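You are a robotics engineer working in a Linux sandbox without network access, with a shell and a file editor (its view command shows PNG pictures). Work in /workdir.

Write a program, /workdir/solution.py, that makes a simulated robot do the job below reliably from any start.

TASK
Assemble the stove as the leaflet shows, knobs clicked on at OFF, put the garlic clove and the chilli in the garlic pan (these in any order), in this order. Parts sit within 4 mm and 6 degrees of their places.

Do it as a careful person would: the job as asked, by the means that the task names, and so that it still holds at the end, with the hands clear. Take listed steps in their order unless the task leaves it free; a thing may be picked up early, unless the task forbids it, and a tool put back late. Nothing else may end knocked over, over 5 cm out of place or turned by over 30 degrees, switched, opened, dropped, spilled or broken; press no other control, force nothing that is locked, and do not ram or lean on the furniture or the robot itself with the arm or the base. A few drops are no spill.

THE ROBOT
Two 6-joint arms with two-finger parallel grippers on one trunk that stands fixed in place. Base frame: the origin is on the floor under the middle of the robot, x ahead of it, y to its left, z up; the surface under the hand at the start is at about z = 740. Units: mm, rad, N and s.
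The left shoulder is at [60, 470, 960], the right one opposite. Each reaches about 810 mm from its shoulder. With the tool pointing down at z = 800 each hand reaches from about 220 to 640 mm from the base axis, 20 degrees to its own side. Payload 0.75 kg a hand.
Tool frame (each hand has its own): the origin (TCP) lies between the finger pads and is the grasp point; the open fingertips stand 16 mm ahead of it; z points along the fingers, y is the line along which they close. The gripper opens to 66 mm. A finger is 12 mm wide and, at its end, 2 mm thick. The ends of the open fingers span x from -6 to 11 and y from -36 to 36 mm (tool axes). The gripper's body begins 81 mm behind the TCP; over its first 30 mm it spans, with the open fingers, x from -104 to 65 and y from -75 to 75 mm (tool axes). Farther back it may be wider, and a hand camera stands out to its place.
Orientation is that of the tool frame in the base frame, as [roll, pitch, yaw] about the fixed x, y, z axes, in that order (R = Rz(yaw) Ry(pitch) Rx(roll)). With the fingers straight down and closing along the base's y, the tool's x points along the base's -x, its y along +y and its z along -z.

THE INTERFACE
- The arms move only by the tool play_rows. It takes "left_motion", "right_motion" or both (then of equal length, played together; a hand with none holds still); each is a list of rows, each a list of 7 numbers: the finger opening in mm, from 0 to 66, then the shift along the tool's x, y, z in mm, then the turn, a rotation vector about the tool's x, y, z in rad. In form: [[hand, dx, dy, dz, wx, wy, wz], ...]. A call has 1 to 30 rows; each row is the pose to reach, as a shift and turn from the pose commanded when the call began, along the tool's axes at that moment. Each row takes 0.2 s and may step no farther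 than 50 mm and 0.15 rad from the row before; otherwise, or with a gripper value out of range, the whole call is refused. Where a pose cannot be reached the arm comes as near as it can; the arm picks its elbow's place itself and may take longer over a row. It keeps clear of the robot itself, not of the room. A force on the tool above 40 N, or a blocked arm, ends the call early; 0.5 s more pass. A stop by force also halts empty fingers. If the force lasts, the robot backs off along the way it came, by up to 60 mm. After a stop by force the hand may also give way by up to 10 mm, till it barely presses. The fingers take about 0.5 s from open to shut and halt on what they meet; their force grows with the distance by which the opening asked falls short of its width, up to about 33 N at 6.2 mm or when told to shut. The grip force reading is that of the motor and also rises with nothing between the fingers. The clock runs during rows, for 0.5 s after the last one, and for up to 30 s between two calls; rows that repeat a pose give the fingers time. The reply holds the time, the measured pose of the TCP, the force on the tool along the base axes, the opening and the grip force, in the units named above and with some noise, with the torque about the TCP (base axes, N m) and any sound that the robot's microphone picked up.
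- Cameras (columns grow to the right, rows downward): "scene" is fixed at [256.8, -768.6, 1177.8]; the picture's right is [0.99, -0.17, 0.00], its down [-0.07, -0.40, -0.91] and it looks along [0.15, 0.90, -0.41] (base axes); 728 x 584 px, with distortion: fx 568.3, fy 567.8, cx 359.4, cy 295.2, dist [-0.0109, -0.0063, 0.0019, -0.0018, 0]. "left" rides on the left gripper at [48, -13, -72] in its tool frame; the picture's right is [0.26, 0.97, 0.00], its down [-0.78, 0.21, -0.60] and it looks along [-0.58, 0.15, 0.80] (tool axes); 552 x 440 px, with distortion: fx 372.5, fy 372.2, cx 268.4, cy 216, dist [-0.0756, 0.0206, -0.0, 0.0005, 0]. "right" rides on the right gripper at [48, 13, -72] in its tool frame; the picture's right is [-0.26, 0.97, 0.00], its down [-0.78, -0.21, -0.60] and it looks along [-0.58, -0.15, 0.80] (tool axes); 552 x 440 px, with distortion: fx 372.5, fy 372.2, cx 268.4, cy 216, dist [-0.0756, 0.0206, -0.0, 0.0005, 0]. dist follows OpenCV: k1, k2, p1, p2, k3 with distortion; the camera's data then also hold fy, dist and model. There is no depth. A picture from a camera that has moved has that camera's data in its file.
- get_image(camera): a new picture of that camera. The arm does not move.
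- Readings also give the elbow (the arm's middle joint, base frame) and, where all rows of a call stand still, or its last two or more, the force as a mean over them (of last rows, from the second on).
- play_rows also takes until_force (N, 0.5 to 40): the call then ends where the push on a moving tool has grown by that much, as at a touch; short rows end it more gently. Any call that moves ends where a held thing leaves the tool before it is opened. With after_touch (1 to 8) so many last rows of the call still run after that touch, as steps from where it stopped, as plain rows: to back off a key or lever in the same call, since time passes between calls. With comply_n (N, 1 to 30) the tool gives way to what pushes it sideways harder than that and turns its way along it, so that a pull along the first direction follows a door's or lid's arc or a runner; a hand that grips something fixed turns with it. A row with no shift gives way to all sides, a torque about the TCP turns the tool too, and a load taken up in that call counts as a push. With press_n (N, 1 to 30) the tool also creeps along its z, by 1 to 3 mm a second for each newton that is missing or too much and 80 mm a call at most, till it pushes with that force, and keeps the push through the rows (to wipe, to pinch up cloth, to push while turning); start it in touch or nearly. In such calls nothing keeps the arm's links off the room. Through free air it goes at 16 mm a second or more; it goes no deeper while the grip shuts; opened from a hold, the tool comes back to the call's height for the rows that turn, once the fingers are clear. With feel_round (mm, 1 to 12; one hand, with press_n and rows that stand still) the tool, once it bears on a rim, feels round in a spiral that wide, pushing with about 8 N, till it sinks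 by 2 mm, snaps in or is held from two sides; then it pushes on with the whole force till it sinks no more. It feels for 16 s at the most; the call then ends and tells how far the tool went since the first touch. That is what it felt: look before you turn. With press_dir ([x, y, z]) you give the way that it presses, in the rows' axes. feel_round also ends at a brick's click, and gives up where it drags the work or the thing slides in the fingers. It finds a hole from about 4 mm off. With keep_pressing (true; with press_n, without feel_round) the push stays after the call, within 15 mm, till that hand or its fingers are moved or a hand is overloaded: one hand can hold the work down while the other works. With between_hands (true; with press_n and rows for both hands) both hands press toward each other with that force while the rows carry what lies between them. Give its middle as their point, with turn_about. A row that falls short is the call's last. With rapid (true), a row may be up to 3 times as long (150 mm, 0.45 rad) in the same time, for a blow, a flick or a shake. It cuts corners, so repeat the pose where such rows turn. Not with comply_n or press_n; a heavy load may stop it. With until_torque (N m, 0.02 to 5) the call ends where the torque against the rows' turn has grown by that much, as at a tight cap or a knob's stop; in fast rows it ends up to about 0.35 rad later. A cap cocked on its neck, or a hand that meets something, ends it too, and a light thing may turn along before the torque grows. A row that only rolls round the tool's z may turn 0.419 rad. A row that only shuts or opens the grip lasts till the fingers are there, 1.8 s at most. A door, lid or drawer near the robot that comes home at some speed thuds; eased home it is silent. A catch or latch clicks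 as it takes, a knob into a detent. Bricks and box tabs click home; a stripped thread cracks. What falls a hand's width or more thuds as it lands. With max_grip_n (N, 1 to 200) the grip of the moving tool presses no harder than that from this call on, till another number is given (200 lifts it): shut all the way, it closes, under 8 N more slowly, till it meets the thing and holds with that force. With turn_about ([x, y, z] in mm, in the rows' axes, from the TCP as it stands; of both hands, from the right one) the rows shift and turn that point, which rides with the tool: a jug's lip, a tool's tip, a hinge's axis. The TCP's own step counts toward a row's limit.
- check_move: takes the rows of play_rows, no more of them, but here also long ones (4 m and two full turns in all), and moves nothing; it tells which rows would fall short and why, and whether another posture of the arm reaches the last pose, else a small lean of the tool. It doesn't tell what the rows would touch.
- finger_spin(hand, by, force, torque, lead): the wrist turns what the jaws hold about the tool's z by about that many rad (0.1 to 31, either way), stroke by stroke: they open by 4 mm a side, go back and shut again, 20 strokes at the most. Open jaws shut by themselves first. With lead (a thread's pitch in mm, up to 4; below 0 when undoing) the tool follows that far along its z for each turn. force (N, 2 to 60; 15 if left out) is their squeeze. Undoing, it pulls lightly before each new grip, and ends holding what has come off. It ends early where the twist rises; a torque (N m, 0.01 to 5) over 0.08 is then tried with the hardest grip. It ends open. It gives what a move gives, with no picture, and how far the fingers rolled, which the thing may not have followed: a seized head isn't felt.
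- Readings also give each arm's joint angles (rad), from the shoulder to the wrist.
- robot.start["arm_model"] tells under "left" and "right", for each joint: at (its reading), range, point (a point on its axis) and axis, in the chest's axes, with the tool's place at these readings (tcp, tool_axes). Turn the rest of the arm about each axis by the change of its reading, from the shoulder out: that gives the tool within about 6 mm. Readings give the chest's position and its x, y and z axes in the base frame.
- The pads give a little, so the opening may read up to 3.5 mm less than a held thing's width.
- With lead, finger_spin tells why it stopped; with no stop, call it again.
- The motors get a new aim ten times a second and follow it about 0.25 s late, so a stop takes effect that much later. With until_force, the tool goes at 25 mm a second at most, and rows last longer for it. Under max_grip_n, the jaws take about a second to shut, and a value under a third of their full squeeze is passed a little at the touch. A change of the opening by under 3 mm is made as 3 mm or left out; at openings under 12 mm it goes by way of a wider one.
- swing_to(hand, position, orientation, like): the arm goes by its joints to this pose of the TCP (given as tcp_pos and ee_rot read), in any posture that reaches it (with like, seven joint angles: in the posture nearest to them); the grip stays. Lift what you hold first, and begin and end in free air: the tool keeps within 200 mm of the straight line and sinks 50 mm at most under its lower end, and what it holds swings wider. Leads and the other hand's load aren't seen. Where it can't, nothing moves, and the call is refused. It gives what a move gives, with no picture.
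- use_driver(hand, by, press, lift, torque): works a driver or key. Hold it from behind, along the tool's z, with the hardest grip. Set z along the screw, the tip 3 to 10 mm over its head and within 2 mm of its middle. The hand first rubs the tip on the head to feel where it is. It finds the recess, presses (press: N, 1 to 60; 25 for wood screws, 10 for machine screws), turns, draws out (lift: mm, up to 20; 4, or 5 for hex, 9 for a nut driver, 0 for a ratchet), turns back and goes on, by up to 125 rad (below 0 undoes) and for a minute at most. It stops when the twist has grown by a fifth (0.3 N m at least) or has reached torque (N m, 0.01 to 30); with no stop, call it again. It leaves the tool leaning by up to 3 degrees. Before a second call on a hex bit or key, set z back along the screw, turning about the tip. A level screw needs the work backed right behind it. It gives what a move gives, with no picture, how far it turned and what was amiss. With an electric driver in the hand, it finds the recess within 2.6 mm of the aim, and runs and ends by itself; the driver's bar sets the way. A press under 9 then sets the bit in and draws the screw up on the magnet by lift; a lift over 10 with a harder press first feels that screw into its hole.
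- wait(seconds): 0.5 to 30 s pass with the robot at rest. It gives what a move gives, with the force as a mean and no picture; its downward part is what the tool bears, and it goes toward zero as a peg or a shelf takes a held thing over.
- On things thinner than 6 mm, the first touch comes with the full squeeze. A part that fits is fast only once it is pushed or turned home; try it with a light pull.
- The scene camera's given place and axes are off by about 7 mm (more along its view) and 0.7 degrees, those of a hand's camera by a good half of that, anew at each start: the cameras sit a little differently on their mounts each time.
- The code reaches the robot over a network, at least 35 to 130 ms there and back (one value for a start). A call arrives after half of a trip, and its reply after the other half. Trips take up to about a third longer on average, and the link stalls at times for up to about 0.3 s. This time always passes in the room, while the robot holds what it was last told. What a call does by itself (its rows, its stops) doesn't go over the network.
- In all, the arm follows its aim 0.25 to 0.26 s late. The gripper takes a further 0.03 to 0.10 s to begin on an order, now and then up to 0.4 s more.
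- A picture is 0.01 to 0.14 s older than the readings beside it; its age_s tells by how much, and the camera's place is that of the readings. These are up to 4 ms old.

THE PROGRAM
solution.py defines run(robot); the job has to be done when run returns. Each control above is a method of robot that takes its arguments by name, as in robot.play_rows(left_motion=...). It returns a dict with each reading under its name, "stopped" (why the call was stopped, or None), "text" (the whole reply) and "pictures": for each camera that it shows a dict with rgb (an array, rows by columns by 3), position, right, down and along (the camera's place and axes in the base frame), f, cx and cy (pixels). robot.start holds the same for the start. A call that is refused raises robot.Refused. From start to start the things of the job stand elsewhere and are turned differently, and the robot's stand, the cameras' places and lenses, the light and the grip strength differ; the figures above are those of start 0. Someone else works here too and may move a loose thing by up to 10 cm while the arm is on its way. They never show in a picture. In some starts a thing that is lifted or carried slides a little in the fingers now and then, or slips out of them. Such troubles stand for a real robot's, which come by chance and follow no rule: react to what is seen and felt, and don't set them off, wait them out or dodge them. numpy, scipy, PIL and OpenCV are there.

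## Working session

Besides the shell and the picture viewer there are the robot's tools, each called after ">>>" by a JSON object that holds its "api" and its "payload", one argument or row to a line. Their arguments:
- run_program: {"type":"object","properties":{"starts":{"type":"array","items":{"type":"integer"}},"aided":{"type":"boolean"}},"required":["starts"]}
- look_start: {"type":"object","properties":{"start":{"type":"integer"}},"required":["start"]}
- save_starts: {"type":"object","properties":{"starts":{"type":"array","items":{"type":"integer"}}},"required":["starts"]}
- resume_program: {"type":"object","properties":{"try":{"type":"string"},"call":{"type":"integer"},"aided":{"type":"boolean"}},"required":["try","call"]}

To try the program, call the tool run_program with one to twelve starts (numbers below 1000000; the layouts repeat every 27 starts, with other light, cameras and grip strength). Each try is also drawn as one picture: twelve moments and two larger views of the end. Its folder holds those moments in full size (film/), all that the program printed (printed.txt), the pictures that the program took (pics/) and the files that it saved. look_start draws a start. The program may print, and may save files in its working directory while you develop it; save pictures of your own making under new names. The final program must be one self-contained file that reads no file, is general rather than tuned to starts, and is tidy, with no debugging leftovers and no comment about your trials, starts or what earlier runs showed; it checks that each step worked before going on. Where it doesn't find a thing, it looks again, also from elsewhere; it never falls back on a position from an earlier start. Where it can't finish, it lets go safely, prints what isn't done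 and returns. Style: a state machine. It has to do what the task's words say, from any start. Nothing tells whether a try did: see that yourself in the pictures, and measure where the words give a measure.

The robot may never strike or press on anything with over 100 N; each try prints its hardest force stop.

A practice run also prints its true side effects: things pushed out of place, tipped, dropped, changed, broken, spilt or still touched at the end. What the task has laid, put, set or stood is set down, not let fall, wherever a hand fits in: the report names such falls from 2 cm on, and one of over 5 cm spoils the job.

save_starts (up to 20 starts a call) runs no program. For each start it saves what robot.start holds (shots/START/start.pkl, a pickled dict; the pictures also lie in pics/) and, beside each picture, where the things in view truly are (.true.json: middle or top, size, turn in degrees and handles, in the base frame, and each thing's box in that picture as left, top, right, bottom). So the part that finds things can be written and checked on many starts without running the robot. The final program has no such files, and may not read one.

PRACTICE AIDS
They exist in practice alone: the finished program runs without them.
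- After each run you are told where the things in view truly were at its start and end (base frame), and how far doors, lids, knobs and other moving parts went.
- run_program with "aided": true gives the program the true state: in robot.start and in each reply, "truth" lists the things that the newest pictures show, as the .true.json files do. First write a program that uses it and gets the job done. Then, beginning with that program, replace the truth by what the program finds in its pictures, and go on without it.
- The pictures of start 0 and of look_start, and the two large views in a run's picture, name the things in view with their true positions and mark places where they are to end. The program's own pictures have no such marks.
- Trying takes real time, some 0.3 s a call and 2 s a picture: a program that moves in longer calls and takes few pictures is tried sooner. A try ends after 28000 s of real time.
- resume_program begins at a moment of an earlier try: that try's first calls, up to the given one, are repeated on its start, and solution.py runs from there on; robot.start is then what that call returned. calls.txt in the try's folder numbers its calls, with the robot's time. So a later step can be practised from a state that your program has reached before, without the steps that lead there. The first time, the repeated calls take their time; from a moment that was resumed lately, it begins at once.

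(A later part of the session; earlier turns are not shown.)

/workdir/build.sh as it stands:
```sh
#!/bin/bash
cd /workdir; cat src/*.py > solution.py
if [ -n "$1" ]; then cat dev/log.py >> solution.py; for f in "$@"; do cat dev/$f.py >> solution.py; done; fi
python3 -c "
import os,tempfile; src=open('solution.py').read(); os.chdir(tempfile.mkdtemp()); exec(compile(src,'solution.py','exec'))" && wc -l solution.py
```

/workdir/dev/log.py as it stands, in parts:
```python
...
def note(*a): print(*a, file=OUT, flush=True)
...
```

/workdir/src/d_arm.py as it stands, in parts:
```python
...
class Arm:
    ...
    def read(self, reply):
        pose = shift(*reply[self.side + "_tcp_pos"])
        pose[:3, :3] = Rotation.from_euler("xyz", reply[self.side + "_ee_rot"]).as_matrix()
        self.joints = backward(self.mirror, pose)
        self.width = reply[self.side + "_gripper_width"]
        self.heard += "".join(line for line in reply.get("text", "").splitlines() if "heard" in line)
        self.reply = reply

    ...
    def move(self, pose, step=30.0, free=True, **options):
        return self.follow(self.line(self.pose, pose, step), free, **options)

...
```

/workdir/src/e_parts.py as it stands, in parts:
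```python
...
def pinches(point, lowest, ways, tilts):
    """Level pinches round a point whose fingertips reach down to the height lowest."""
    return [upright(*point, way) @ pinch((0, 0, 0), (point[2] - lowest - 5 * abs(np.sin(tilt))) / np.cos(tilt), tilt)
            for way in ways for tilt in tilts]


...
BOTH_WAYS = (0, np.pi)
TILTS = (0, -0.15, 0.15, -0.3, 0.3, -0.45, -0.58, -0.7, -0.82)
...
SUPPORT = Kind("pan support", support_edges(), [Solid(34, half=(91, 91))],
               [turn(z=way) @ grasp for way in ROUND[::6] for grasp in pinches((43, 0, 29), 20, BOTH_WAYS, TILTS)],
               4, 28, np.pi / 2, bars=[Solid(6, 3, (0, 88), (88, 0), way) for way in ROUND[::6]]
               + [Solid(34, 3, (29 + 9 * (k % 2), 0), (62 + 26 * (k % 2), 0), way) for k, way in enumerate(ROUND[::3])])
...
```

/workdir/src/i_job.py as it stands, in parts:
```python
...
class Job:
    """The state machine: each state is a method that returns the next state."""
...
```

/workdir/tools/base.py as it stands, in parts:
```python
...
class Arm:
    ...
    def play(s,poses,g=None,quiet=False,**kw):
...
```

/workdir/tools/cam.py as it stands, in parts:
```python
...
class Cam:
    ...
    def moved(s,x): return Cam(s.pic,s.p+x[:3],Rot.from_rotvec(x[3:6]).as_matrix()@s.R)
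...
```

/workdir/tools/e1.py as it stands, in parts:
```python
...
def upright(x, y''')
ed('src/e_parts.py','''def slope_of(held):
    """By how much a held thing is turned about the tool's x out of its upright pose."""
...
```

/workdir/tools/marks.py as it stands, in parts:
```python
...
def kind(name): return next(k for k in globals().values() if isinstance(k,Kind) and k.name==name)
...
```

>>> {"api": "run_program", "payload": {
  "starts": [0,960,3,5],
  "aided": true
}}

```text
start 0: the program ran to its end; ended at 549 s after 393 calls; force stops 0; side effects: none; picture: runs/050_start0/film.png
truly, at the start (base frame, mm): table stove body middle [429.0, 287.0, 780.0], turned -89.0 degrees; drip bowl middle [627.0, -80.0, 757.0], turned -91.0 degrees; large burner head middle [330.0, -31.0, 766.0], turned -91.0 degrees; large burner cap middle [430.0, -194.0, 749.0], turned -91.0 degrees; pan support middle [605.0, 669.0, 761.0], turned -93.0 degrees; drip bowl middle [455.0, -78.0, 757.0], turned -91.0 degrees; small burner head middle [665.0, -200.0, 766.0], turned -91.0 degrees; small burner cap middle [329.0, -111.0, 749.0], turned -91.0 degrees; pan support middle [397.0, 679.0, 761.0], turned -93.0 degrees; stirring spoon middle [575.0, -262.0, 757.0], turned -91.0 degrees; garlic pan middle [717.0, 193.0, 770.0], turned -91.0 degrees; stove knob middle [328.0, -186.0, 756.0], turned -66.0 degrees; stove knob middle [327.0, -251.0, 756.0], turned -131.0 degrees; garlic clove middle [501.0, -198.0, 753.0], turned -21.0 degrees; pan top [717.0, 257.0, 744.0], turned -91.0 degrees; chilli middle [586.0, -198.0, 752.0], turned 4.0 degrees
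truly, at the end (base frame, mm): table stove body middle [429.0, 287.0, 780.0], turned -89.0 degrees; drip bowl middle [627.0, -80.0, 757.0], turned -91.0 degrees; large burner head middle [330.0, -31.0, 766.0], turned -91.0 degrees; large burner cap middle [430.0, -194.0, 749.0], turned -91.0 degrees; pan support middle [594.0, 681.0, 761.0], turned -91.0 degrees; drip bowl middle [455.0, -78.0, 757.0], turned -91.0 degrees; small burner head middle [665.0, -200.0, 766.0], turned -91.0 degrees; small burner cap middle [329.0, -111.0, 749.0], turned -91.0 degrees; pan support middle [397.0, 679.0, 761.0], turned -93.0 degrees; stirring spoon middle [575.0, -262.0, 757.0], turned -91.0 degrees; garlic pan middle [717.0, 193.0, 770.0], turned -91.0 degrees; stove knob middle [328.0, -186.0, 756.0], turned -66.0 degrees; stove knob middle [327.0, -251.0, 756.0], turned -131.0 degrees; garlic clove middle [501.0, -198.0, 753.0], turned -21.0 degrees; pan top [717.0, 257.0, 744.0], turned -91.0 degrees; chilli middle [586.0, -198.0, 752.0], turned 4.0 degrees

start 960: the program ran to its end; ended at 493 s after 358 calls; force stops 0; side effects: none; picture: runs/050_start960/film.png
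truly, at the start (base frame, mm): table stove body middle [460.0, 276.0, 780.0], turned -91.0 degrees; drip bowl middle [633.0, -109.0, 757.0], turned -90.0 degrees; large burner head middle [336.0, -64.0, 766.0], turned -90.0 degrees; large burner cap middle [438.0, -226.0, 749.0], turned -90.0 degrees; pan support middle [611.0, 679.0, 761.0], turned -92.0 degrees; drip bowl middle [461.0, -109.0, 757.0], turned -90.0 degrees; small burner head middle [673.0, -229.0, 766.0], turned -90.0 degrees; small burner cap middle [336.0, -144.0, 749.0], turned -90.0 degrees; pan support middle [403.0, 687.0, 761.0], turned -92.0 degrees; stirring spoon middle [583.0, -292.0, 757.0], turned -90.0 degrees; garlic pan middle [707.0, 241.0, 770.0], turned -90.0 degrees; stove knob middle [336.0, -219.0, 756.0], turned -65.0 degrees; stove knob middle [336.0, -284.0, 756.0], turned -130.0 degrees; garlic clove middle [509.0, -229.0, 753.0], turned -20.0 degrees; pan top [707.0, 305.0, 744.0], turned -90.0 degrees; chilli middle [594.0, -227.0, 752.0], turned 5.0 degrees
truly, at the end (base frame, mm): table stove body middle [460.0, 276.0, 780.0], turned -91.0 degrees; drip bowl middle [633.0, -109.0, 757.0], turned -90.0 degrees; large burner head middle [336.0, -64.0, 766.0], turned -90.0 degrees; large burner cap middle [438.0, -226.0, 749.0], turned -90.0 degrees; pan support middle [598.0, 695.0, 761.0], turned -91.0 degrees; drip bowl middle [461.0, -109.0, 757.0], turned -90.0 degrees; small burner head middle [673.0, -229.0, 766.0], turned -90.0 degrees; small burner cap middle [336.0, -144.0, 749.0], turned -90.0 degrees; pan support middle [404.0, 688.0, 761.0], turned -92.0 degrees; stirring spoon middle [583.0, -292.0, 757.0], turned -90.0 degrees; garlic pan middle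 [707.0, 241.0, 770.0], turned -90.0 degrees; stove knob middle [336.0, -219.0, 756.0], turned -65.0 degrees; stove knob middle [336.0, -284.0, 756.0], turned -130.0 degrees; garlic clove middle [509.0, -229.0, 753.0], turned -20.0 degrees; chilli middle [594.0, -227.0, 752.0], turned 5.0 degrees; grate tray middle [508.0, 683.0, 746.0], turned -92.0 degrees

start 3: the program ran to its end; ended at 471 s after 319 calls; force stops 0; side effects: none; picture: runs/050_start3/film.png
truly, at the start (base frame, mm): table stove body middle [397.0, 248.0, 780.0], turned -94.0 degrees; drip bowl middle [584.0, -139.0, 757.0], turned -94.0 degrees; large burner head middle [291.0, -74.0, 766.0], turned -94.0 degrees; large burner cap middle [382.0, -243.0, 749.0], turned -94.0 degrees; pan support middle [551.0, 636.0, 761.0], turned -89.0 degrees; drip bowl middle [413.0, -128.0, 757.0], turned -94.0 degrees; small burner head middle [616.0, -262.0, 766.0], turned -94.0 degrees; small burner cap middle [286.0, -154.0, 749.0], turned -94.0 degrees; pan support middle [343.0, 633.0, 761.0], turned -89.0 degrees; stirring spoon middle [522.0, -319.0, 757.0], turned -94.0 degrees; garlic pan middle [660.0, 176.0, 770.0], turned -90.0 degrees; stove knob middle [281.0, -229.0, 756.0], turned -69.0 degrees; stove knob middle [276.0, -294.0, 756.0], turned -134.0 degrees; garlic clove middle [452.0, -250.0, 753.0], turned -24.0 degrees; pan top [660.0, 240.0, 744.0], turned -90.0 degrees; chilli middle [537.0, -255.0, 752.0], turned 1.0 degrees
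truly, at the end (base frame, mm): table stove body middle [397.0, 248.0, 780.0], turned -94.0 degrees; drip bowl middle [584.0, -139.0, 757.0], turned -94.0 degrees; large burner head middle [291.0, -74.0, 766.0], turned -94.0 degrees; large burner cap middle [382.0, -243.0, 749.0], turned -94.0 degrees; pan support middle [543.0, 645.0, 761.0], turned -91.0 degrees; drip bowl middle [413.0, -128.0, 757.0], turned -94.0 degrees; small burner head middle [616.0, -262.0, 766.0], turned -94.0 degrees; small burner cap middle [286.0, -154.0, 749.0], turned -94.0 degrees; pan support middle [344.0, 633.0, 761.0], turned -89.0 degrees; stirring spoon middle [522.0, -319.0, 757.0], turned -94.0 degrees; garlic pan middle [660.0, 176.0, 770.0], turned -90.0 degrees; stove knob middle [281.0, -229.0, 756.0], turned -69.0 degrees; stove knob middle [276.0, -294.0, 756.0], turned -134.0 degrees; garlic clove middle [452.0, -250.0, 753.0], turned -24.0 degrees; chilli middle [537.0, -255.0, 752.0], turned 1.0 degrees; grate tray middle [448.0, 635.0, 746.0], turned -89.0 degrees

start 5: the program ran to its end; ended at 507 s after 336 calls; force stops 0; side effects: none; picture: runs/050_start5/film.png
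truly, at the start (base frame, mm): table stove body middle [450.0, 289.0, 780.0], turned -87.0 degrees; drip bowl middle [630.0, -75.0, 757.0], turned -90.0 degrees; large burner head middle [333.0, -30.0, 766.0], turned -90.0 degrees; large burner cap middle [435.0, -192.0, 749.0], turned -90.0 degrees; pan support middle [606.0, 682.0, 761.0], turned -90.0 degrees; drip bowl middle [458.0, -75.0, 757.0], turned -90.0 degrees; small burner head middle [670.0, -195.0, 766.0], turned -90.0 degrees; small burner cap middle [333.0, -110.0, 749.0], turned -90.0 degrees; pan support middle [398.0, 682.0, 761.0], turned -90.0 degrees; stirring spoon middle [581.0, -258.0, 757.0], turned -90.0 degrees; garlic pan middle [707.0, 223.0, 770.0], turned -90.0 degrees; stove knob middle [333.0, -185.0, 756.0], turned -65.0 degrees; stove knob middle [333.0, -250.0, 756.0], turned -130.0 degrees; garlic clove middle [506.0, -195.0, 753.0], turned -20.0 degrees; pan top [708.0, 287.0, 744.0], turned -90.0 degrees; chilli middle [591.0, -194.0, 752.0], turned 5.0 degrees
truly, at the end (base frame, mm): table stove body middle [450.0, 289.0, 780.0], turned -87.0 degrees; drip bowl middle [630.0, -75.0, 757.0], turned -90.0 degrees; large burner head middle [333.0, -30.0, 766.0], turned -90.0 degrees; large burner cap middle [435.0, -192.0, 749.0], turned -90.0 degrees; pan support middle [585.0, 695.0, 761.0], turned -91.0 degrees; drip bowl middle [458.0, -75.0, 757.0], turned -90.0 degrees; small burner head middle [670.0, -195.0, 766.0], turned -90.0 degrees; small burner cap middle [333.0, -110.0, 749.0], turned -90.0 degrees; pan support middle [399.0, 682.0, 761.0], turned -90.0 degrees; stirring spoon middle [581.0, -258.0, 757.0], turned -90.0 degrees; garlic pan middle [707.0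, 223.0, 770.0], turned -90.0 degrees; stove knob middle [333.0, -185.0, 756.0], turned -65.0 degrees; stove knob middle [333.0, -250.0, 756.0], turned -130.0 degrees; garlic clove middle [506.0, -195.0, 753.0], turned -20.0 degrees; chilli middle [591.0, -194.0, 752.0], turned 5.0 degrees; grate tray middle [503.0, 682.0, 746.0], turned -90.0 degrees
```

```bash
cd /workdir; ./build.sh; for d in $(ls -d runs/* | tail -4); do echo $d; grep "RESULT\|STOP\|Error" $d/out.txt | cut -c1-220; done
```

```text
2025 solution.py
runs/050_start0
RESULT 43 19 w 3.6 (0.0 0.7 -1.8|0.2 -0.1 -0) first 1 sank at (13, 18)
RESULT 43 21.5 w 3.6 (-0.0 -0.6 0.3|-0.2 0.1 0) first 1 sank at (13, 19)
RESULT 43 23 w 3.6 (0.0 2.2 -2.5|0.2 -0.5 -0) first 1 sank at (13, 15)
RESULT 43 24.5 w 3.6 (0.0 0.9 -0.2|-0.1 0.1 -0) first 1 sank at (13, 16)
RESULT 43 26 w 3.6 (-0.0 -0.2 0.2|-0.3 0.0 -0) first 1 sank at (13, 17)
RESULT 43 28 w 3.6 (-0.0 -1.1 0.7|-0.2 0.1 0) first 1 sank at (13, 19)
RESULT 43 30 w 3.6 (-0.0 -0.7 1.1|-0.2 0.3 -0) first 1 sank at (17, 6)
RESULT 40 21.5 w 3.6 (-0.0 -1.0 -0.0|-0.1 0.5 0) first 1 sank at (13, 21)
RESULT 40 23 w 3.6 (-0.0 -0.0 0.8|0.1 -0.1 -0) first 1 sank at (13, 19)
RESULT 40 24.5 w 3.6 (0.0 0.4 -0.6|0.1 0.0 -0) first 1 sank at (11, 5)
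RESULT 40 26 w 3.6 (-0.0 -0.2 0.2|-0.2 0.1 0) first 1 sank at (13, 6)
RESULT 38 23 w 3.6 (-0.0 -0.9 1.3|-0.0 0.1 0) first 0 sank at (13, 15)
RESULT 38 26 w 3.6 (0.0 0.6 -1.5|-0.0 -0.1 0) first 1 sank at (13, 19)
runs/050_start3
RESULT 43 19 w 3.6 (-0.8 0.0 -0.9|0.3 0.0 0) first 1 sank at (17, 18)
RESULT 43 21.5 w 3.6 (0.5 -0.0 -0.7|0.1 0.0 -0) first 1 sank at (17, 10)
RESULT 43 23 w 3.6 (0.9 -0.0 0.8|0.1 0.1 0) first 1 sank at (17, 15)
RESULT 43 24.5 w 3.6 (0.9 -0.0 -0.0|-0.3 -0.2 -0) first 1 sank at (17, 8)
RESULT 43 26 w 3.6 (0.1 -0.0 1.1|0.2 -0.0 0) first 4 sank at (24, 4)
RESULT 43 28 w 3.6 (0.5 -0.0 0.5|-0.1 -0.1 -0) first 7 sank at (24, 7)
RESULT 43 30 w 3.6 (1.4 -0.0 1.5|-0.1 -0.0 0) first 1 sank at (24, 14)
RESULT 40 21.5 w 3.6 (-0.2 0.0 -0.3|0.2 0.1 0) first 1 sank at (17, 4)
RESULT 40 23 w 3.6 (-0.0 0.0 0.2|-0.1 -0.1 -0) first 1 sank at (13, 21)
RESULT 40 24.5 w 3.6 (0.9 -0.0 -0.5|-0.2 -0.1 0) first 1 sank at (13, 21)
RESULT 40 26 w 3.6 (-0.6 0.0 0.8|0.2 0.2 -0) first 0 sank at (13, 21)
RESULT 38 23 w 3.6 (1.2 -0.0 0.5|-0.5 -0.0 -0) first 0 sank at (13, 21)
RESULT 38 26 w 3.6 (-0.1 0.0 0.6|-0.1 0.2 -0) first 0 sank at (15, 4)
runs/050_start5
RESULT 43 19 w 3.6 (-0.0 -0.0 0.1|0.0 -0.0 -0) first 4 sank at (24, 4)
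RESULT 43 21.5 w 3.6 (-0.0 -1.5 2.2|-0.2 0.2 -0) first 1 sank at (21, 15)
RESULT 43 23 w 3.6 (-0.0 -0.3 0.2|0.0 0.2 0) first 1 sank at (15, 18)
RESULT 43 24.5 w 3.6 (0.0 0.8 0.2|0.1 -0.1 0) first 1 sank at (15, 20)
RESULT 43 26 w 3.6 (0.0 1.1 -5.1|0.3 -0.4 0) first 16 sank at (24, 17)
RESULT 43 28 w 3.6 (0.0 1.0 -1.4|0.1 -0.2 0) first 6 sank at (24, 6)
RESULT 43 30 w 3.6 (-0.0 -0.2 -2.3|0.3 -0.7 0) first 17 sank at (24, 17)
RESULT 40 21.5 w 3.6 (0.0 1.5 -0.9|0.0 -0.0 0) first 1 sank at (15, 11)
RESULT 40 23 w 3.6 (0.0 3.1 -2.1|0.1 -0.3 -0) first 0 sank at (15, 21)
RESULT 40 24.5 w 3.6 (0.0 1.7 -2.5|0.1 -0.4 0) first 0 sank at (15, 19)
RESULT 40 26 w 3.6 (0.0 0.9 0.8|-0.1 -0.0 0) first 0 sank at (15, 20)
RESULT 38 23 w 3.6 (-0.0 -1.4 0.6|-0.2 0.4 0) first 1 sank at (15, 14)
RESULT 38 26 w 3.6 (-0.0 -0.7 2.2|0.0 -0.0 0) first 0 sank at (15, 6)
runs/050_start960
RESULT 43 19 w 3.7 (0.0 0.3 -0.4|0.2 0.1 0) first 2 sank at (19, 17)
RESULT 43 21.5 w 3.7 (0.0 0.6 0.7|0.1 0.1 0) first 0 sank at (19, 14)
RESULT 43 23 w 3.7 (0.0 0.6 -1.3|-0.0 -0.1 -0) first 1 sank at (13, 19)
RESULT 43 24.5 w 3.7 (-0.0 -0.7 1.0|-0.1 0.1 -0) first 1 sank at (17, 7)
RESULT 43 26 w 3.7 (0.0 0.2 0.3|-0.2 0.2 -0) first 1 sank at (13, 19)
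RESULT 43 28 w 3.7 (0.0 0.1 0.5|0.2 -0.3 0) first 1 sank at (19, 9)
RESULT 43 30 w 3.7 (-0.0 -0.9 1.0|0.0 0.1 0) first 4 sank at (24, 4)
RESULT 40 21.5 w 3.7 (-0.0 -0.7 -2.3|-0.0 0.2 -0) first 1 sank at (13, 19)
RESULT 40 23 w 3.7 (0.0 0.8 -0.7|0.0 -0.0 -0) first 1 sank at (13, 19)
RESULT 40 24.5 w 3.7 (-0.0 -1.6 0.9|-0.0 0.0 -0) first 1 sank at (13, 20)
RESULT 40 26 w 3.7 (-0.0 -0.1 0.1|0.0 -0.1 -0) first 1 sank at (13, 20)
RESULT 38 23 w 3.7 (0.0 0.2 -0.6|-0.0 -0.2 -0) first 1 sank at (13, 20)
RESULT 38 26 w 3.7 (-0.0 -1.0 -0.4|0.0 0.1 -0) first 1 sank at (13, 20)
```

```bash
cd /workdir; python3 - <<'E'
f='src/e_parts.py'; s=open(f).read(); a="pinches((43, 0, 29), 20, BOTH_WAYS, TILTS)"; assert s.count(a)==1
open(f,'w').write(s.replace(a,"pinches((40, 0, 29), 23, BOTH_WAYS, TILTS)"))
E
cat > dev/droopy.py <<'E'
def _missing(self):
    kinds = [step.kind for step in self.steps]
    known = [thing.kind.name for thing in self.scene.things if thing.headed]
    return [kind for kind in dict.fromkeys(kinds) if known.count(kind.name) < kinds.count(kind)]
def tweak(job): job.steps = job.steps[:8]
_carry = Job.carry
def carry(self):
    if self.step.kind is SUPPORT and self.step.tries == 1 and not self.setbacks:
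        arm = self.arm; arm.move(moved(arm.pose, (0, 0, 55)), 5.0)
        arm.play([arm.command] * 5, max_grip_n=11); arm.play([arm.command] * 4, max_grip_n=200)
        ROBOT.get_image(camera="left"); note("DROOPED", [t["tilt"] for t in ROBOT.truth if t["name"] == "pan support"])
    return _carry(self)
Job.carry = carry
E
./build.sh trace droopy
```

```text
2158 solution.py
```

>>> {"api": "run_program", "payload": {
  "starts": [0,960,3,5],
  "aided": true
}}

```text
start 0: the program ran to its end; ended at 874 s after 437 calls; force stops 0; side effects: none; picture: runs/051_start0/film.png
truly, at the start (base frame, mm): table stove body middle [429.0, 287.0, 780.0], turned -89.0 degrees; drip bowl middle [627.0, -80.0, 757.0], turned -91.0 degrees; large burner head middle [330.0, -31.0, 766.0], turned -91.0 degrees; large burner cap middle [430.0, -194.0, 749.0], turned -91.0 degrees; pan support middle [605.0, 669.0, 761.0], turned -93.0 degrees; drip bowl middle [455.0, -78.0, 757.0], turned -91.0 degrees; small burner head middle [665.0, -200.0, 766.0], turned -91.0 degrees; small burner cap middle [329.0, -111.0, 749.0], turned -91.0 degrees; pan support middle [397.0, 679.0, 761.0], turned -93.0 degrees; stirring spoon middle [575.0, -262.0, 757.0], turned -91.0 degrees; garlic pan middle [717.0, 193.0, 770.0], turned -91.0 degrees; stove knob middle [328.0, -186.0, 756.0], turned -66.0 degrees; stove knob middle [327.0, -251.0, 756.0], turned -131.0 degrees; garlic clove middle [501.0, -198.0, 753.0], turned -21.0 degrees; pan top [717.0, 257.0, 744.0], turned -91.0 degrees; chilli middle [586.0, -198.0, 752.0], turned 4.0 degrees
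truly, at the end (base frame, mm): table stove body middle [429.0, 287.0, 780.0], turned -89.0 degrees; drip bowl middle [463.0, 415.0, 805.0], turned -30.0 degrees; pan support middle [467.0, 158.0, 827.0], turned -179.0 degrees; drip bowl middle [465.0, 160.0, 805.0], turned -107.0 degrees; small burner head middle [467.0, 157.0, 807.0], turned -29.0 degrees; small burner cap middle [468.0, 157.0, 827.0], turned -59.0 degrees; pan support middle [462.0, 418.0, 827.0], turned -179.0 degrees; stirring spoon middle [575.0, -262.0, 757.0], turned -91.0 degrees; garlic pan middle [717.0, 193.0, 770.0], turned -91.0 degrees; stove knob middle [328.0, -186.0, 756.0], turned -66.0 degrees; stove knob middle [327.0, -251.0, 756.0], turned -131.0 degrees; garlic clove middle [501.0, -198.0, 753.0], turned -21.0 degrees; pan top [717.0, 257.0, 744.0], turned -91.0 degrees; chilli middle [586.0, -198.0, 752.0], turned 4.0 degrees; dishcloth middle [414.0, -503.0, 753.0], its own corners [[555.0, -470.0, 741.0], [494.0, -615.0, 741.0], [298.0, -498.0, 741.0], [350.0, -342.0, 741.0]], 41% lying open; grate tray middle [501.0, 674.0, 746.0], turned -93.0 degrees
All done.

start 960: the program ran to its end; ended at 767 s after 433 calls; force stops 0; side effects: none; picture: runs/051_start960/film.png
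truly, at the start (base frame, mm): table stove body middle [460.0, 276.0, 780.0], turned -91.0 degrees; drip bowl middle [633.0, -109.0, 757.0], turned -90.0 degrees; large burner head middle [336.0, -64.0, 766.0], turned -90.0 degrees; large burner cap middle [438.0, -226.0, 749.0], turned -90.0 degrees; pan support middle [611.0, 679.0, 761.0], turned -92.0 degrees; drip bowl middle [461.0, -109.0, 757.0], turned -90.0 degrees; small burner head middle [673.0, -229.0, 766.0], turned -90.0 degrees; small burner cap middle [336.0, -144.0, 749.0], turned -90.0 degrees; pan support middle [403.0, 687.0, 761.0], turned -92.0 degrees; stirring spoon middle [583.0, -292.0, 757.0], turned -90.0 degrees; garlic pan middle [707.0, 241.0, 770.0], turned -90.0 degrees; stove knob middle [336.0, -219.0, 756.0], turned -65.0 degrees; stove knob middle [336.0, -284.0, 756.0], turned -130.0 degrees; garlic clove middle [509.0, -229.0, 753.0], turned -20.0 degrees; pan top [707.0, 305.0, 744.0], turned -90.0 degrees; chilli middle [594.0, -227.0, 752.0], turned 5.0 degrees
truly, at the end (base frame, mm): table stove body middle [460.0, 276.0, 780.0], turned -91.0 degrees; drip bowl middle [498.0, 404.0, 805.0], turned -44.0 degrees; large burner head middle [497.0, 405.0, 807.0], turned -21.0 degrees; large burner cap middle [496.0, 406.0, 827.0], turned -163.0 degrees; pan support middle [495.0, 146.0, 827.0], turned 180.0 degrees; drip bowl middle [494.0, 147.0, 805.0], turned -106.0 degrees; small burner head middle [494.0, 145.0, 807.0], turned -30.0 degrees; small burner cap middle [495.0, 145.0, 827.0], turned 165.0 degrees; pan support middle [497.0, 406.0, 827.0], turned -91.0 degrees; stirring spoon middle [583.0, -292.0, 757.0], turned -90.0 degrees; garlic pan middle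 [707.0, 241.0, 770.0], turned -90.0 degrees; stove knob middle [336.0, -219.0, 756.0], turned -65.0 degrees; stove knob middle [336.0, -284.0, 756.0], turned -130.0 degrees; garlic clove middle [509.0, -229.0, 753.0], turned -20.0 degrees; chilli middle [594.0, -223.0, 751.0], turned 4.0 degrees; dishcloth middle [414.0, -503.0, 753.0], its own corners [[555.0, -469.0, 741.0], [495.0, -614.0, 741.0], [299.0, -498.0, 741.0], [350.0, -342.0, 741.0]], 41% lying open
All done.

start 3: the program ran to its end; ended at 810 s after 437 calls; force stops 0; side effects: none; picture: runs/051_start3/film.png
truly, at the start (base frame, mm): table stove body middle [397.0, 248.0, 780.0], turned -94.0 degrees; drip bowl middle [584.0, -139.0, 757.0], turned -94.0 degrees; large burner head middle [291.0, -74.0, 766.0], turned -94.0 degrees; large burner cap middle [382.0, -243.0, 749.0], turned -94.0 degrees; pan support middle [551.0, 636.0, 761.0], turned -89.0 degrees; drip bowl middle [413.0, -128.0, 757.0], turned -94.0 degrees; small burner head middle [616.0, -262.0, 766.0], turned -94.0 degrees; small burner cap middle [286.0, -154.0, 749.0], turned -94.0 degrees; pan support middle [343.0, 633.0, 761.0], turned -89.0 degrees; stirring spoon middle [522.0, -319.0, 757.0], turned -94.0 degrees; garlic pan middle [660.0, 176.0, 770.0], turned -90.0 degrees; stove knob middle [281.0, -229.0, 756.0], turned -69.0 degrees; stove knob middle [276.0, -294.0, 756.0], turned -134.0 degrees; garlic clove middle [452.0, -250.0, 753.0], turned -24.0 degrees; pan top [660.0, 240.0, 744.0], turned -90.0 degrees; chilli middle [537.0, -255.0, 752.0], turned 1.0 degrees
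truly, at the end (base frame, mm): table stove body middle [397.0, 248.0, 780.0], turned -94.0 degrees; drip bowl middle [441.0, 375.0, 805.0], turned -37.0 degrees; large burner head middle [440.0, 375.0, 807.0], turned -33.0 degrees; large burner cap middle [441.0, 376.0, 827.0], turned -19.0 degrees; pan support middle [442.0, 376.0, 827.0], turned -94.0 degrees; drip bowl middle [424.0, 118.0, 805.0], turned -108.0 degrees; small burner head middle [423.0, 116.0, 807.0], turned -34.0 degrees; small burner cap middle [424.0, 115.0, 827.0], turned -63.0 degrees; pan support middle [424.0, 116.0, 827.0], turned 176.0 degrees; stirring spoon middle [522.0, -319.0, 757.0], turned -94.0 degrees; garlic pan middle [660.0, 176.0, 770.0], turned -90.0 degrees; stove knob middle [281.0, -229.0, 756.0], turned -69.0 degrees; stove knob middle [276.0, -294.0, 756.0], turned -134.0 degrees; garlic clove middle [452.0, -251.0, 753.0], turned -24.0 degrees; chilli middle [537.0, -255.0, 752.0], turned 1.0 degrees; dishcloth middle [364.0, -553.0, 753.0], its own corners [[505.0, -520.0, 741.0], [444.0, -665.0, 741.0], [248.0, -548.0, 741.0], [300.0, -392.0, 741.0]], 41% lying open
All done.

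start 5: the program ran to its end; ended at 769 s after 431 calls; force stops 0; side effects: none; picture: runs/051_start5/film.png
truly, at the start (base frame, mm): table stove body middle [450.0, 289.0, 780.0], turned -87.0 degrees; drip bowl middle [630.0, -75.0, 757.0], turned -90.0 degrees; large burner head middle [333.0, -30.0, 766.0], turned -90.0 degrees; large burner cap middle [435.0, -192.0, 749.0], turned -90.0 degrees; pan support middle [606.0, 682.0, 761.0], turned -90.0 degrees; drip bowl middle [458.0, -75.0, 757.0], turned -90.0 degrees; small burner head middle [670.0, -195.0, 766.0], turned -90.0 degrees; small burner cap middle [333.0, -110.0, 749.0], turned -90.0 degrees; pan support middle [398.0, 682.0, 761.0], turned -90.0 degrees; stirring spoon middle [581.0, -258.0, 757.0], turned -90.0 degrees; garlic pan middle [707.0, 223.0, 770.0], turned -90.0 degrees; stove knob middle [333.0, -185.0, 756.0], turned -65.0 degrees; stove knob middle [333.0, -250.0, 756.0], turned -130.0 degrees; garlic clove middle [506.0, -195.0, 753.0], turned -20.0 degrees; pan top [708.0, 287.0, 744.0], turned -90.0 degrees; chilli middle [591.0, -194.0, 752.0], turned 5.0 degrees
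truly, at the end (base frame, mm): table stove body middle [450.0, 290.0, 780.0], turned -87.0 degrees; drip bowl middle [476.0, 421.0, 805.0], turned -31.0 degrees; large burner head middle [478.0, 421.0, 807.0], turned -32.0 degrees; large burner cap middle [479.0, 421.0, 827.0], turned -166.0 degrees; pan support middle [491.0, 162.0, 827.0], turned -177.0 degrees; drip bowl middle [492.0, 164.0, 805.0], turned -107.0 degrees; small burner head middle [491.0, 161.0, 807.0], turned -28.0 degrees; small burner cap middle [491.0, 160.0, 827.0], turned -59.0 degrees; pan support middle [477.0, 421.0, 827.0], turned -87.0 degrees; stirring spoon middle [580.0, -258.0, 757.0], turned -90.0 degrees; garlic pan middle [707.0, 223.0, 770.0], turned -90.0 degrees; stove knob middle [333.0, -185.0, 756.0], turned -65.0 degrees; stove knob middle [333.0, -250.0, 756.0], turned -130.0 degrees; garlic clove middle [506.0, -195.0, 753.0], turned -20.0 degrees; chilli middle [591.0, -194.0, 752.0], turned 5.0 degrees; dishcloth middle [414.0, -503.0, 753.0], its own corners [[555.0, -470.0, 741.0], [494.0, -615.0, 741.0], [298.0, -498.0, 741.0], [350.0, -342.0, 741.0]], 41% lying open
All done.
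```

```bash
cd /workdir; ./build.sh; for d in $(ls -d runs/* | tail -4); do echo $d; sed -n '/PLAN pan support over the large/,$p' $d/out.txt | grep -v "bring" | cut -c1-190 | grep -v JUDGE; done
```

```text
2025 solution.py
runs/051_start0
#325 t=605 PLAN pan support over the large burner try 1 left cost 0.6 tilt 0 from (-26.0 392.8 742.9|0.0 0.0 86) to (35.0 130.0 810.0|0.0 0.0 90) 
   #327 track d[0. 0. 0.] 0.86 (-26.4 392.9 743.2|-0.1 0.0 87) was (0.4 -0.1 -0.3|0.0 0.0 -0) T(-25 392 761|0 -94)
   #332 grasp CARRY w 3.6 32.6 (0.0 0.4 -0.2|0.1 -0.0 0)
  #333 play_rows STOP ['stopped in row 7 (left hand): the held thing left the tool; the commanded pose is now the measured one']
  #333 blocked [  0.3   0.  -23.9] [-0.1 -0.1 -2.7]
DROOPED [0, 0]
   #340 load d[0. 0. 0.] 0.27 UNSEEN slid (0.0 0.4 -0.2|0.1 -0.0 0) at (34.4 127.9 840.7|-0.2 -0.1 90) T(-25 392 761|0 -93) w 0.0
#341 RECOVER SEEK (34.4 127.9 840.7|-0.2 -0.1 90)
  #370 EXAMINE g0 0.92 mid(-26 393 760) lean 0 -> g0 0.83 mid(-26 393 760) lean 0 T(-25 392 761|0 -93)
#343 SEEK PLAN (-25.8 393.3 742.8|-0.0 -0.0 -3)
#376 t=758 PLAN pan support over the large burner try 2 left cost 0.6 tilt 0 from (-25.8 393.3 742.8|-0.0 -0.0 -3) to (35.0 130.0 810.0|0.0 0.0 -90) 
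   #379 track d[0. 0. 0.] 0.89 (-25.9 393.4 743.3|0.0 0.0 -3) was (0.1 -0.2 -0.6|-0.0 -0.0 0) T(-25 392 761|0 -93)
   #382 grasp CARRY w 3.6 33.1 (0.0 0.7 0.4|-0.3 -0.2 -0)
   #386 load d[0. 0. 0.] 0.85  slid (-0.6 0.6 0.7|-0.0 -0.4 0) at (33.6 130.6 838.3|-0.1 -0.4 -90) T(34 130 856|0 -180) w 3.6
   #388 load d[0. 0. 0.] 0.91  slid (-0.5 0.5 1.2|-0.1 -0.4 0) at (33.7 129.6 823.1|0.3 0.1 -90) T(34 129 840|0 -180) w 3.6
   #400 track d[0. 0. 0.] 0.78 (35.4 130.7 809.5|-0.3 -0.2 -90) was (-0.3 0.2 0.5|0.0 0.0 0) T(35 130 827|0 -180)
   CHECK done 0.26
#400 PLAN -> State.REVIEW pan support over the small burner
   #402 track d[0. 0. 0.] 0.94 (33.8 -127.4 792.8|-0.3 0.1 -15) was (0.2 0.0 -0.6|0.0 0.0 -0) T(34 -128 805|0 -108)
   #404 track d[-0.   0.2 -0. ] 0.93 (34.2 -127.6 792.9|-0.3 -0.2 -15) was (-0.3 0.2 -0.1|-0.3 0.1 -0) T(34 -128 805|0 -108)
   #406 track d[-0.1 -0.  -0. ] 0.82 (35.9 -129.9 822.0|0.3 0.3 -0) was (-0.2 0.2 -0.2|0.0 0.0 0) T(37 -131 827|0 -60)
#401 REVIEW PLAN (35.9 -129.9 822.0|0.3 0.3 -0)
#406 t=814 PLAN pan support over the small burner try 1 left cost 0.7 tilt 0 from (181.8 380.2 742.9|-0.1 -0.0 86) to (35.0 -130.0 810.0|0.0 0.0 0) 
   #408 track d[0. 0. 0.] 0.83 (181.3 379.9 743.1|-0.1 0.0 86) was (0.5 0.3 -0.2|-0.1 -0.0 0) T(183 379 761|0 -94)
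   #411 grasp CARRY w 3.6 33.1 (-0.0 -1.1 0.5|0.1 -0.2 -0)
DROOPED [23, 0]
   #419 load d[0. 0. 0.] 0.39 UNSEEN slid (-0.0 -1.1 0.5|0.1 -0.2 -0) at (34.3 -130.8 841.3|-0.6 0.2 -0) T(35 -128 848|14 -181) w 3.6
   #421 load d[0. 0. 0.] 0.85  slid (0.7 1.3 -3.5|-0.1 -4.4 -0) at (35.2 -125.2 818.0|-0.0 -4.5 0) T(35 -127 835|5 -180) w 3.6
   #431 track d[0. 0. 0.] 0.90 (36.0 -129.1 808.9|-0.1 -0.2 -0) was (0.5 -1.4 1.1|0.0 0.0 0) T(36 -130 827|0 -180)
   CHECK done 0.42
#431 PLAN -> State.REVIEW None
   #433 track d[0. 0. 0.] 0.79 (35.5 131.0 809.3|-0.3 -0.3 90) was (-0.0 -0.2 0.7|0.0 0.0 180) T(35 130 827|0 -180)
   #435 track d[ 0.  -0.1  0. ] 0.91 (36.2 -129.1 809.1|-0.1 -0.2 -0) was (-0.2 -0.0 0.9|0.0 0.0 -0) T(36 -130 827|0 -180)
#432 REVIEW FINISH (36.2 -129.1 809.1|-0.1 -0.2 -0)
cpu 139
runs/051_start3
#350 t=645 PLAN pan support over the large burner try 1 left cost 0.5 tilt 0 from (129.1 398.5 742.1|-0.1 0.1 5) to (35.0 130.0 810.0|0.0 0.0 0) 
   #352 track d[0. 0. 0.] 0.92 (128.7 398.4 742.7|-0.1 0.1 5) was (0.4 0.0 -0.5|-0.1 0.1 0) T(127 398 761|0 -85)
   #358 grasp CARRY w 3.6 33.4 (1.8 -0.0 2.4|-0.6 -0.3 0)
DROOPED [23, 0]
   #365 load d[0. 0. 0.] 0.59 UNSEEN slid (1.8 -0.0 2.4|-0.6 -0.3 0) at (36.3 130.1 841.0|0.0 -0.1 0) T(32 131 849|12 -90) w 3.6
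   #367 load d[0. 0. 0.] 0.86  slid (-1.0 0.1 -1.7|4.2 -0.0 -0) at (31.6 130.8 818.5|4.8 0.1 -0) T(32 131 836|5 -90) w 3.6
   #380 track d[0. 0. 0.] 0.81 (36.5 131.3 809.1|-0.1 -0.3 0) was (0.6 -1.1 0.9|0.0 0.0 -0) T(36 131 827|0 -90)
   CHECK done 0.60
#380 PLAN -> State.REVIEW pan support over the small burner
   #382 track d[0. 0. 0.] 0.84 (35.5 -127.7 792.9|0.2 -0.0 0) was (0.2 -0.1 -0.7|0.0 0.0 -15) T(36 -128 805|0 -104)
   #384 track d[-0.1  0.1 -0. ] 0.86 (35.5 -128.2 792.8|0.5 0.4 -0) was (-0.1 0.5 0.1|0.2 -0.0 0) T(36 -128 805|0 -104)
   #386 track d[0. 0. 0.] 0.81 (35.4 -129.4 821.7|0.1 0.0 -0) was (-0.2 -0.4 0.1|0.0 0.0 0) T(36 -131 827|0 -59)
#381 REVIEW PLAN (35.4 -129.4 821.7|0.1 0.0 -0)
#386 t=704 PLAN pan support over the small burner try 1 left cost 0.7 tilt 0 from (-78.9 381.6 742.3|0.1 0.2 5) to (35.0 -130.0 810.0|0.0 0.0 -90) 
   #388 track d[0. 0. 0.] 0.91 (-78.6 381.1 742.7|0.0 0.2 5) was (-0.3 0.4 -0.4|0.1 0.2 -0) T(-81 380 761|0 -85)
   #392 grasp CARRY w 3.6 32.8 (2.6 0.0 -0.1|-0.7 -0.3 -0)
DROOPED [0, 26]
  #398 play_rows STOP ['stopped in row 5 (left hand): the held thing left the tool; the commanded pose is now the measured one']
  #398 blocked [-73.  554.9  30.7] [ 0.8 -0.  -2.3]
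#398 travel EXC Stopped()
#399 RECOVER SEEK (-77.3 381.8 870.6|-0.2 0.3 4)
  #404 EXAMINE g0 0.90 mid(-38 381 759) lean 0 -> g0 0.83 mid(-38 381 759) lean 0 T(-40 380 761|0 -87)
#402 SEEK PLAN (-37.9 380.9 742.2|-0.1 0.3 92)
#410 t=751 PLAN pan support over the small burner try 2 left cost 0.7 tilt 0 from (-37.9 380.9 742.2|-0.1 0.3 92) to (35.0 -130.0 810.0|0.0 0.0 0) 
   #413 track d[0. 0. 0.] 0.87 (-37.6 381.0 742.7|-0.0 0.4 92) was (-0.3 -0.1 -0.5|-0.1 0.3 -0) T(-40 380 761|0 -87)
   #417 grasp CARRY w 3.6 32.6 (0.6 0.0 -0.5|-0.1 0.3 0)
   #421 load d[0. 0. 0.] 0.96  slid (0.1 -0.3 0.4|-0.5 0.7 -0) at (33.7 -129.2 841.1|-0.6 0.3 -0) T(34 -129 857|0 180) w 3.6
   #423 load d[0. 0. 0.] 0.96  slid (-0.1 -0.3 0.7|-0.3 0.8 -0) at (34.6 -129.5 822.5|0.2 -0.1 -0) T(35 -129 838|1 180) w 3.6
   #431 track d[0. 0. 0.] 0.81 (36.2 -129.7 809.0|-0.2 -0.1 -0) was (-0.3 -0.9 1.0|0.0 0.0 0) T(36 -130 827|0 180)
   CHECK done 0.39
#431 PLAN -> State.REVIEW None
   #433 track d[0. 0. 0.] 0.80 (36.5 130.9 809.0|-0.0 -0.2 0) was (0.0 0.3 1.0|0.0 0.0 0) T(36 131 827|0 -90)
   #435 track d[0. 0. 0.] 0.79 (36.2 -129.6 809.1|-0.2 -0.1 -0) was (0.1 -0.1 0.9|0.0 0.0 -0) T(36 -130 827|0 180)
#432 REVIEW FINISH (36.2 -129.6 809.1|-0.2 -0.1 -0)
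cpu 100
runs/051_start5
#364 t=652 PLAN pan support over the large burner try 1 left cost 0.6 tilt 0 from (-32.0 394.7 743.2|0.1 -0.1 87) to (35.0 130.0 810.0|0.0 0.0 90) 
   #366 track d[0. 0. 0.] 0.96 (-32.0 394.4 743.9|-0.0 -0.0 87) was (-0.1 0.4 -0.7|0.1 -0.1 0) T(-31 395 761|0 -93)
   #370 grasp CARRY w 3.6 30.8 (-0.0 -0.9 0.2|-0.0 -0.2 -0)
DROOPED [0, 27]
   #377 load d[0. 0. 0.] 0.81  slid (1.2 -5.8 -6.2|0.6 8.7 -1) at (38.6 131.5 833.6|-8.8 0.7 89) T(37 132 849|12 -90) w 3.6
   #379 load d[0. 0. 0.] 0.91  slid (0.9 -7.4 -7.1|0.5 11.2 -0) at (35.9 128.7 822.7|-2.7 -0.1 90) T(35 129 840|3 -90) w 3.6
   #391 track d[0. 0. 0.] 0.80 (34.3 130.5 809.2|0.1 -0.3 90) was (0.1 -0.2 0.8|0.0 0.0 -0) T(34 130 827|0 -90)
   CHECK done 0.26
#391 PLAN -> State.REVIEW pan support over the small burner
   #393 track d[0. 0. 0.] 0.89 (34.5 -127.4 792.9|0.1 0.1 -15) was (0.4 -0.1 -0.7|0.0 0.0 0) T(34 -127 805|0 -109)
   #395 track d[ 0.1 -0.   0. ] 0.88 (34.8 -127.7 792.9|0.5 0.2 -15) was (-0.3 0.3 0.0|0.1 0.1 0) T(34 -127 805|0 -109)
   #397 track d[ 0.1 -0.   0.1] 0.79 (35.5 -130.3 821.8|1.3 -0.2 30) was (0.1 -0.1 -0.0|0.0 0.0 -0) T(35 -131 827|0 -62)
#392 REVIEW PLAN (35.5 -130.3 821.8|1.3 -0.2 30)
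#397 t=705 PLAN pan support over the small burner try 1 left cost 0.7 tilt 0 from (176.0 384.1 742.8|0.0 -0.0 87) to (35.0 -130.0 810.0|0.0 0.0 0) 
   #399 track d[0. 0. 0.] 0.88 (175.8 383.9 743.4|0.1 -0.0 87) was (0.2 0.2 -0.6|0.0 -0.0 0) T(176 384 761|0 -93)
   #403 grasp CARRY w 3.6 31.3 (0.0 1.0 -1.2|-0.1 -0.1 0)
DROOPED [24, 0]
   #411 load d[0. 0. 0.] 0.38 UNSEEN slid (0.0 1.0 -1.2|-0.1 -0.1 0) at (33.3 -130.9 841.6|-0.0 0.3 -0) T(33 -126 849|14 -180) w 3.6
   #413 load d[0. 0. 0.] 0.82  slid (0.4 4.3 -4.0|0.1 -4.8 -0) at (34.2 -124.5 820.8|0.3 -5.0 -1) T(33 -126 837|6 -181) w 3.6
   #425 track d[0. 0. 0.] 0.83 (35.4 -129.5 809.2|0.0 -0.0 0) was (0.5 -1.0 0.8|0.0 0.0 -0) T(34 -129 827|0 -180)
   CHECK done 0.25
#425 PLAN -> State.REVIEW None
   #427 track d[0. 0. 0.] 0.79 (34.4 130.9 808.9|0.0 -0.3 90) was (-0.1 -0.4 1.1|0.0 0.0 -0) T(34 130 827|0 -90)
   #429 track d[0. 0. 0.] 0.85 (35.3 -129.9 808.9|-0.0 0.0 0) was (0.1 0.4 1.1|0.0 0.0 0) T(34 -129 827|0 -180)
#426 REVIEW FINISH (35.3 -129.9 808.9|-0.0 0.0 0)
cpu 92
runs/051_start960
#366 t=652 PLAN pan support over the large burner try 1 left cost 0.6 tilt 0 from (-60.4 410.5 741.7|0.0 0.3 88) to (35.0 130.0 810.0|0.0 0.0 90) 
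   #368 track d[0. 0. 0.] 0.84 (-60.4 410.5 742.2|-0.1 0.4 88) was (0.0 0.0 -0.5|0.0 0.3 -0) T(-64 410 761|0 -91)
   #374 grasp CARRY w 3.7 28.1 (0.0 1.4 0.3|0.0 -0.0 0)
DROOPED [0, 25]
   #381 load d[0. 0. 0.] 0.73  slid (0.7 -3.5 -6.5|0.3 9.2 -0) at (39.6 129.4 830.8|-9.3 0.5 89) T(37 130 846|12 -90) w 3.7
   #383 load d[0. 0. 0.] 0.92  slid (0.6 -5.4 -8.0|0.1 11.9 -0) at (35.8 128.9 820.8|-2.5 -0.1 90) T(34 129 839|3 -89) w 3.7
   #393 track d[0. 0. 0.] 0.77 (35.5 131.1 808.7|-0.1 -0.1 90) was (-0.4 -0.3 1.3|0.0 0.0 -0) T(35 131 827|0 -90)
   CHECK done 0.39
#393 PLAN -> State.REVIEW pan support over the small burner
   #395 track d[0. 0. 0.] 0.86 (34.8 -127.5 792.1|0.5 -0.2 -15) was (0.3 -0.0 0.1|0.0 0.0 -0) T(36 -127 805|0 -106)
   #397 track d[0. 0. 0.] 0.90 (34.9 -127.7 792.8|0.4 0.3 -15) was (-0.1 0.2 -0.7|0.5 -0.2 -0) T(36 -127 805|0 -106)
   #399 track d[0. 0. 0.] 0.78 (36.1 -130.0 821.8|-0.8 1.5 -105) was (-0.4 -0.2 0.0|0.0 0.0 0) T(37 -130 827|0 166)
#394 REVIEW PLAN (36.1 -130.0 821.8|-0.8 1.5 -105)
#399 t=706 PLAN pan support over the small burner try 1 left cost 0.7 tilt 0 from (148.1 403.8 741.7|0.0 0.3 88) to (35.0 -130.0 810.0|0.0 0.0 0) 
   #401 track d[0. 0. 0.] 0.82 (147.3 403.7 742.2|-0.1 0.3 88) was (0.8 0.0 -0.5|0.0 0.3 0) T(144 406 761|0 -91)
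   #405 grasp CARRY w 3.7 28.1 (0.0 0.2 0.8|-0.1 -0.0 0)
DROOPED [24, 0]
   #413 load d[0. 0. 0.] 0.53 UNSEEN slid (0.0 0.2 0.8|-0.1 -0.0 0) at (33.2 -129.7 840.1|-0.2 0.3 -0) T(34 -126 848|13 180) w 3.7
   #415 load d[0. 0. 0.] 0.82  slid (0.5 3.4 -3.8|-0.0 -5.5 -0) at (35.4 -126.3 819.4|-0.0 -5.3 -0) T(36 -128 836|6 180) w 3.7
   #427 track d[0. 0. 0.] 0.81 (36.5 -129.4 808.9|-0.0 -0.1 0) was (0.3 -1.2 1.1|0.0 0.0 -0) T(37 -129 827|0 181)
   CHECK done 0.49
#427 PLAN -> State.REVIEW None
   #429 track d[0. 0. 0.] 0.79 (35.5 131.0 808.9|-0.3 -0.2 90) was (0.0 0.0 1.1|0.0 0.0 0) T(35 131 827|0 -90)
   #431 track d[0. 0. 0.] 0.83 (36.3 -129.4 809.1|-0.0 -0.1 0) was (0.2 0.0 0.9|0.0 0.0 0) T(37 -129 827|0 181)
#428 REVIEW FINISH (36.3 -129.4 809.1|-0.0 -0.1 0)
cpu 101
```

```bash
cd /workdir; rm -rf /tmp/src_v41; cp -r src /tmp/src_v41; cp solution.py /tmp/solution_v41.py
./build.sh trace
```

```text
2145 solution.py
```

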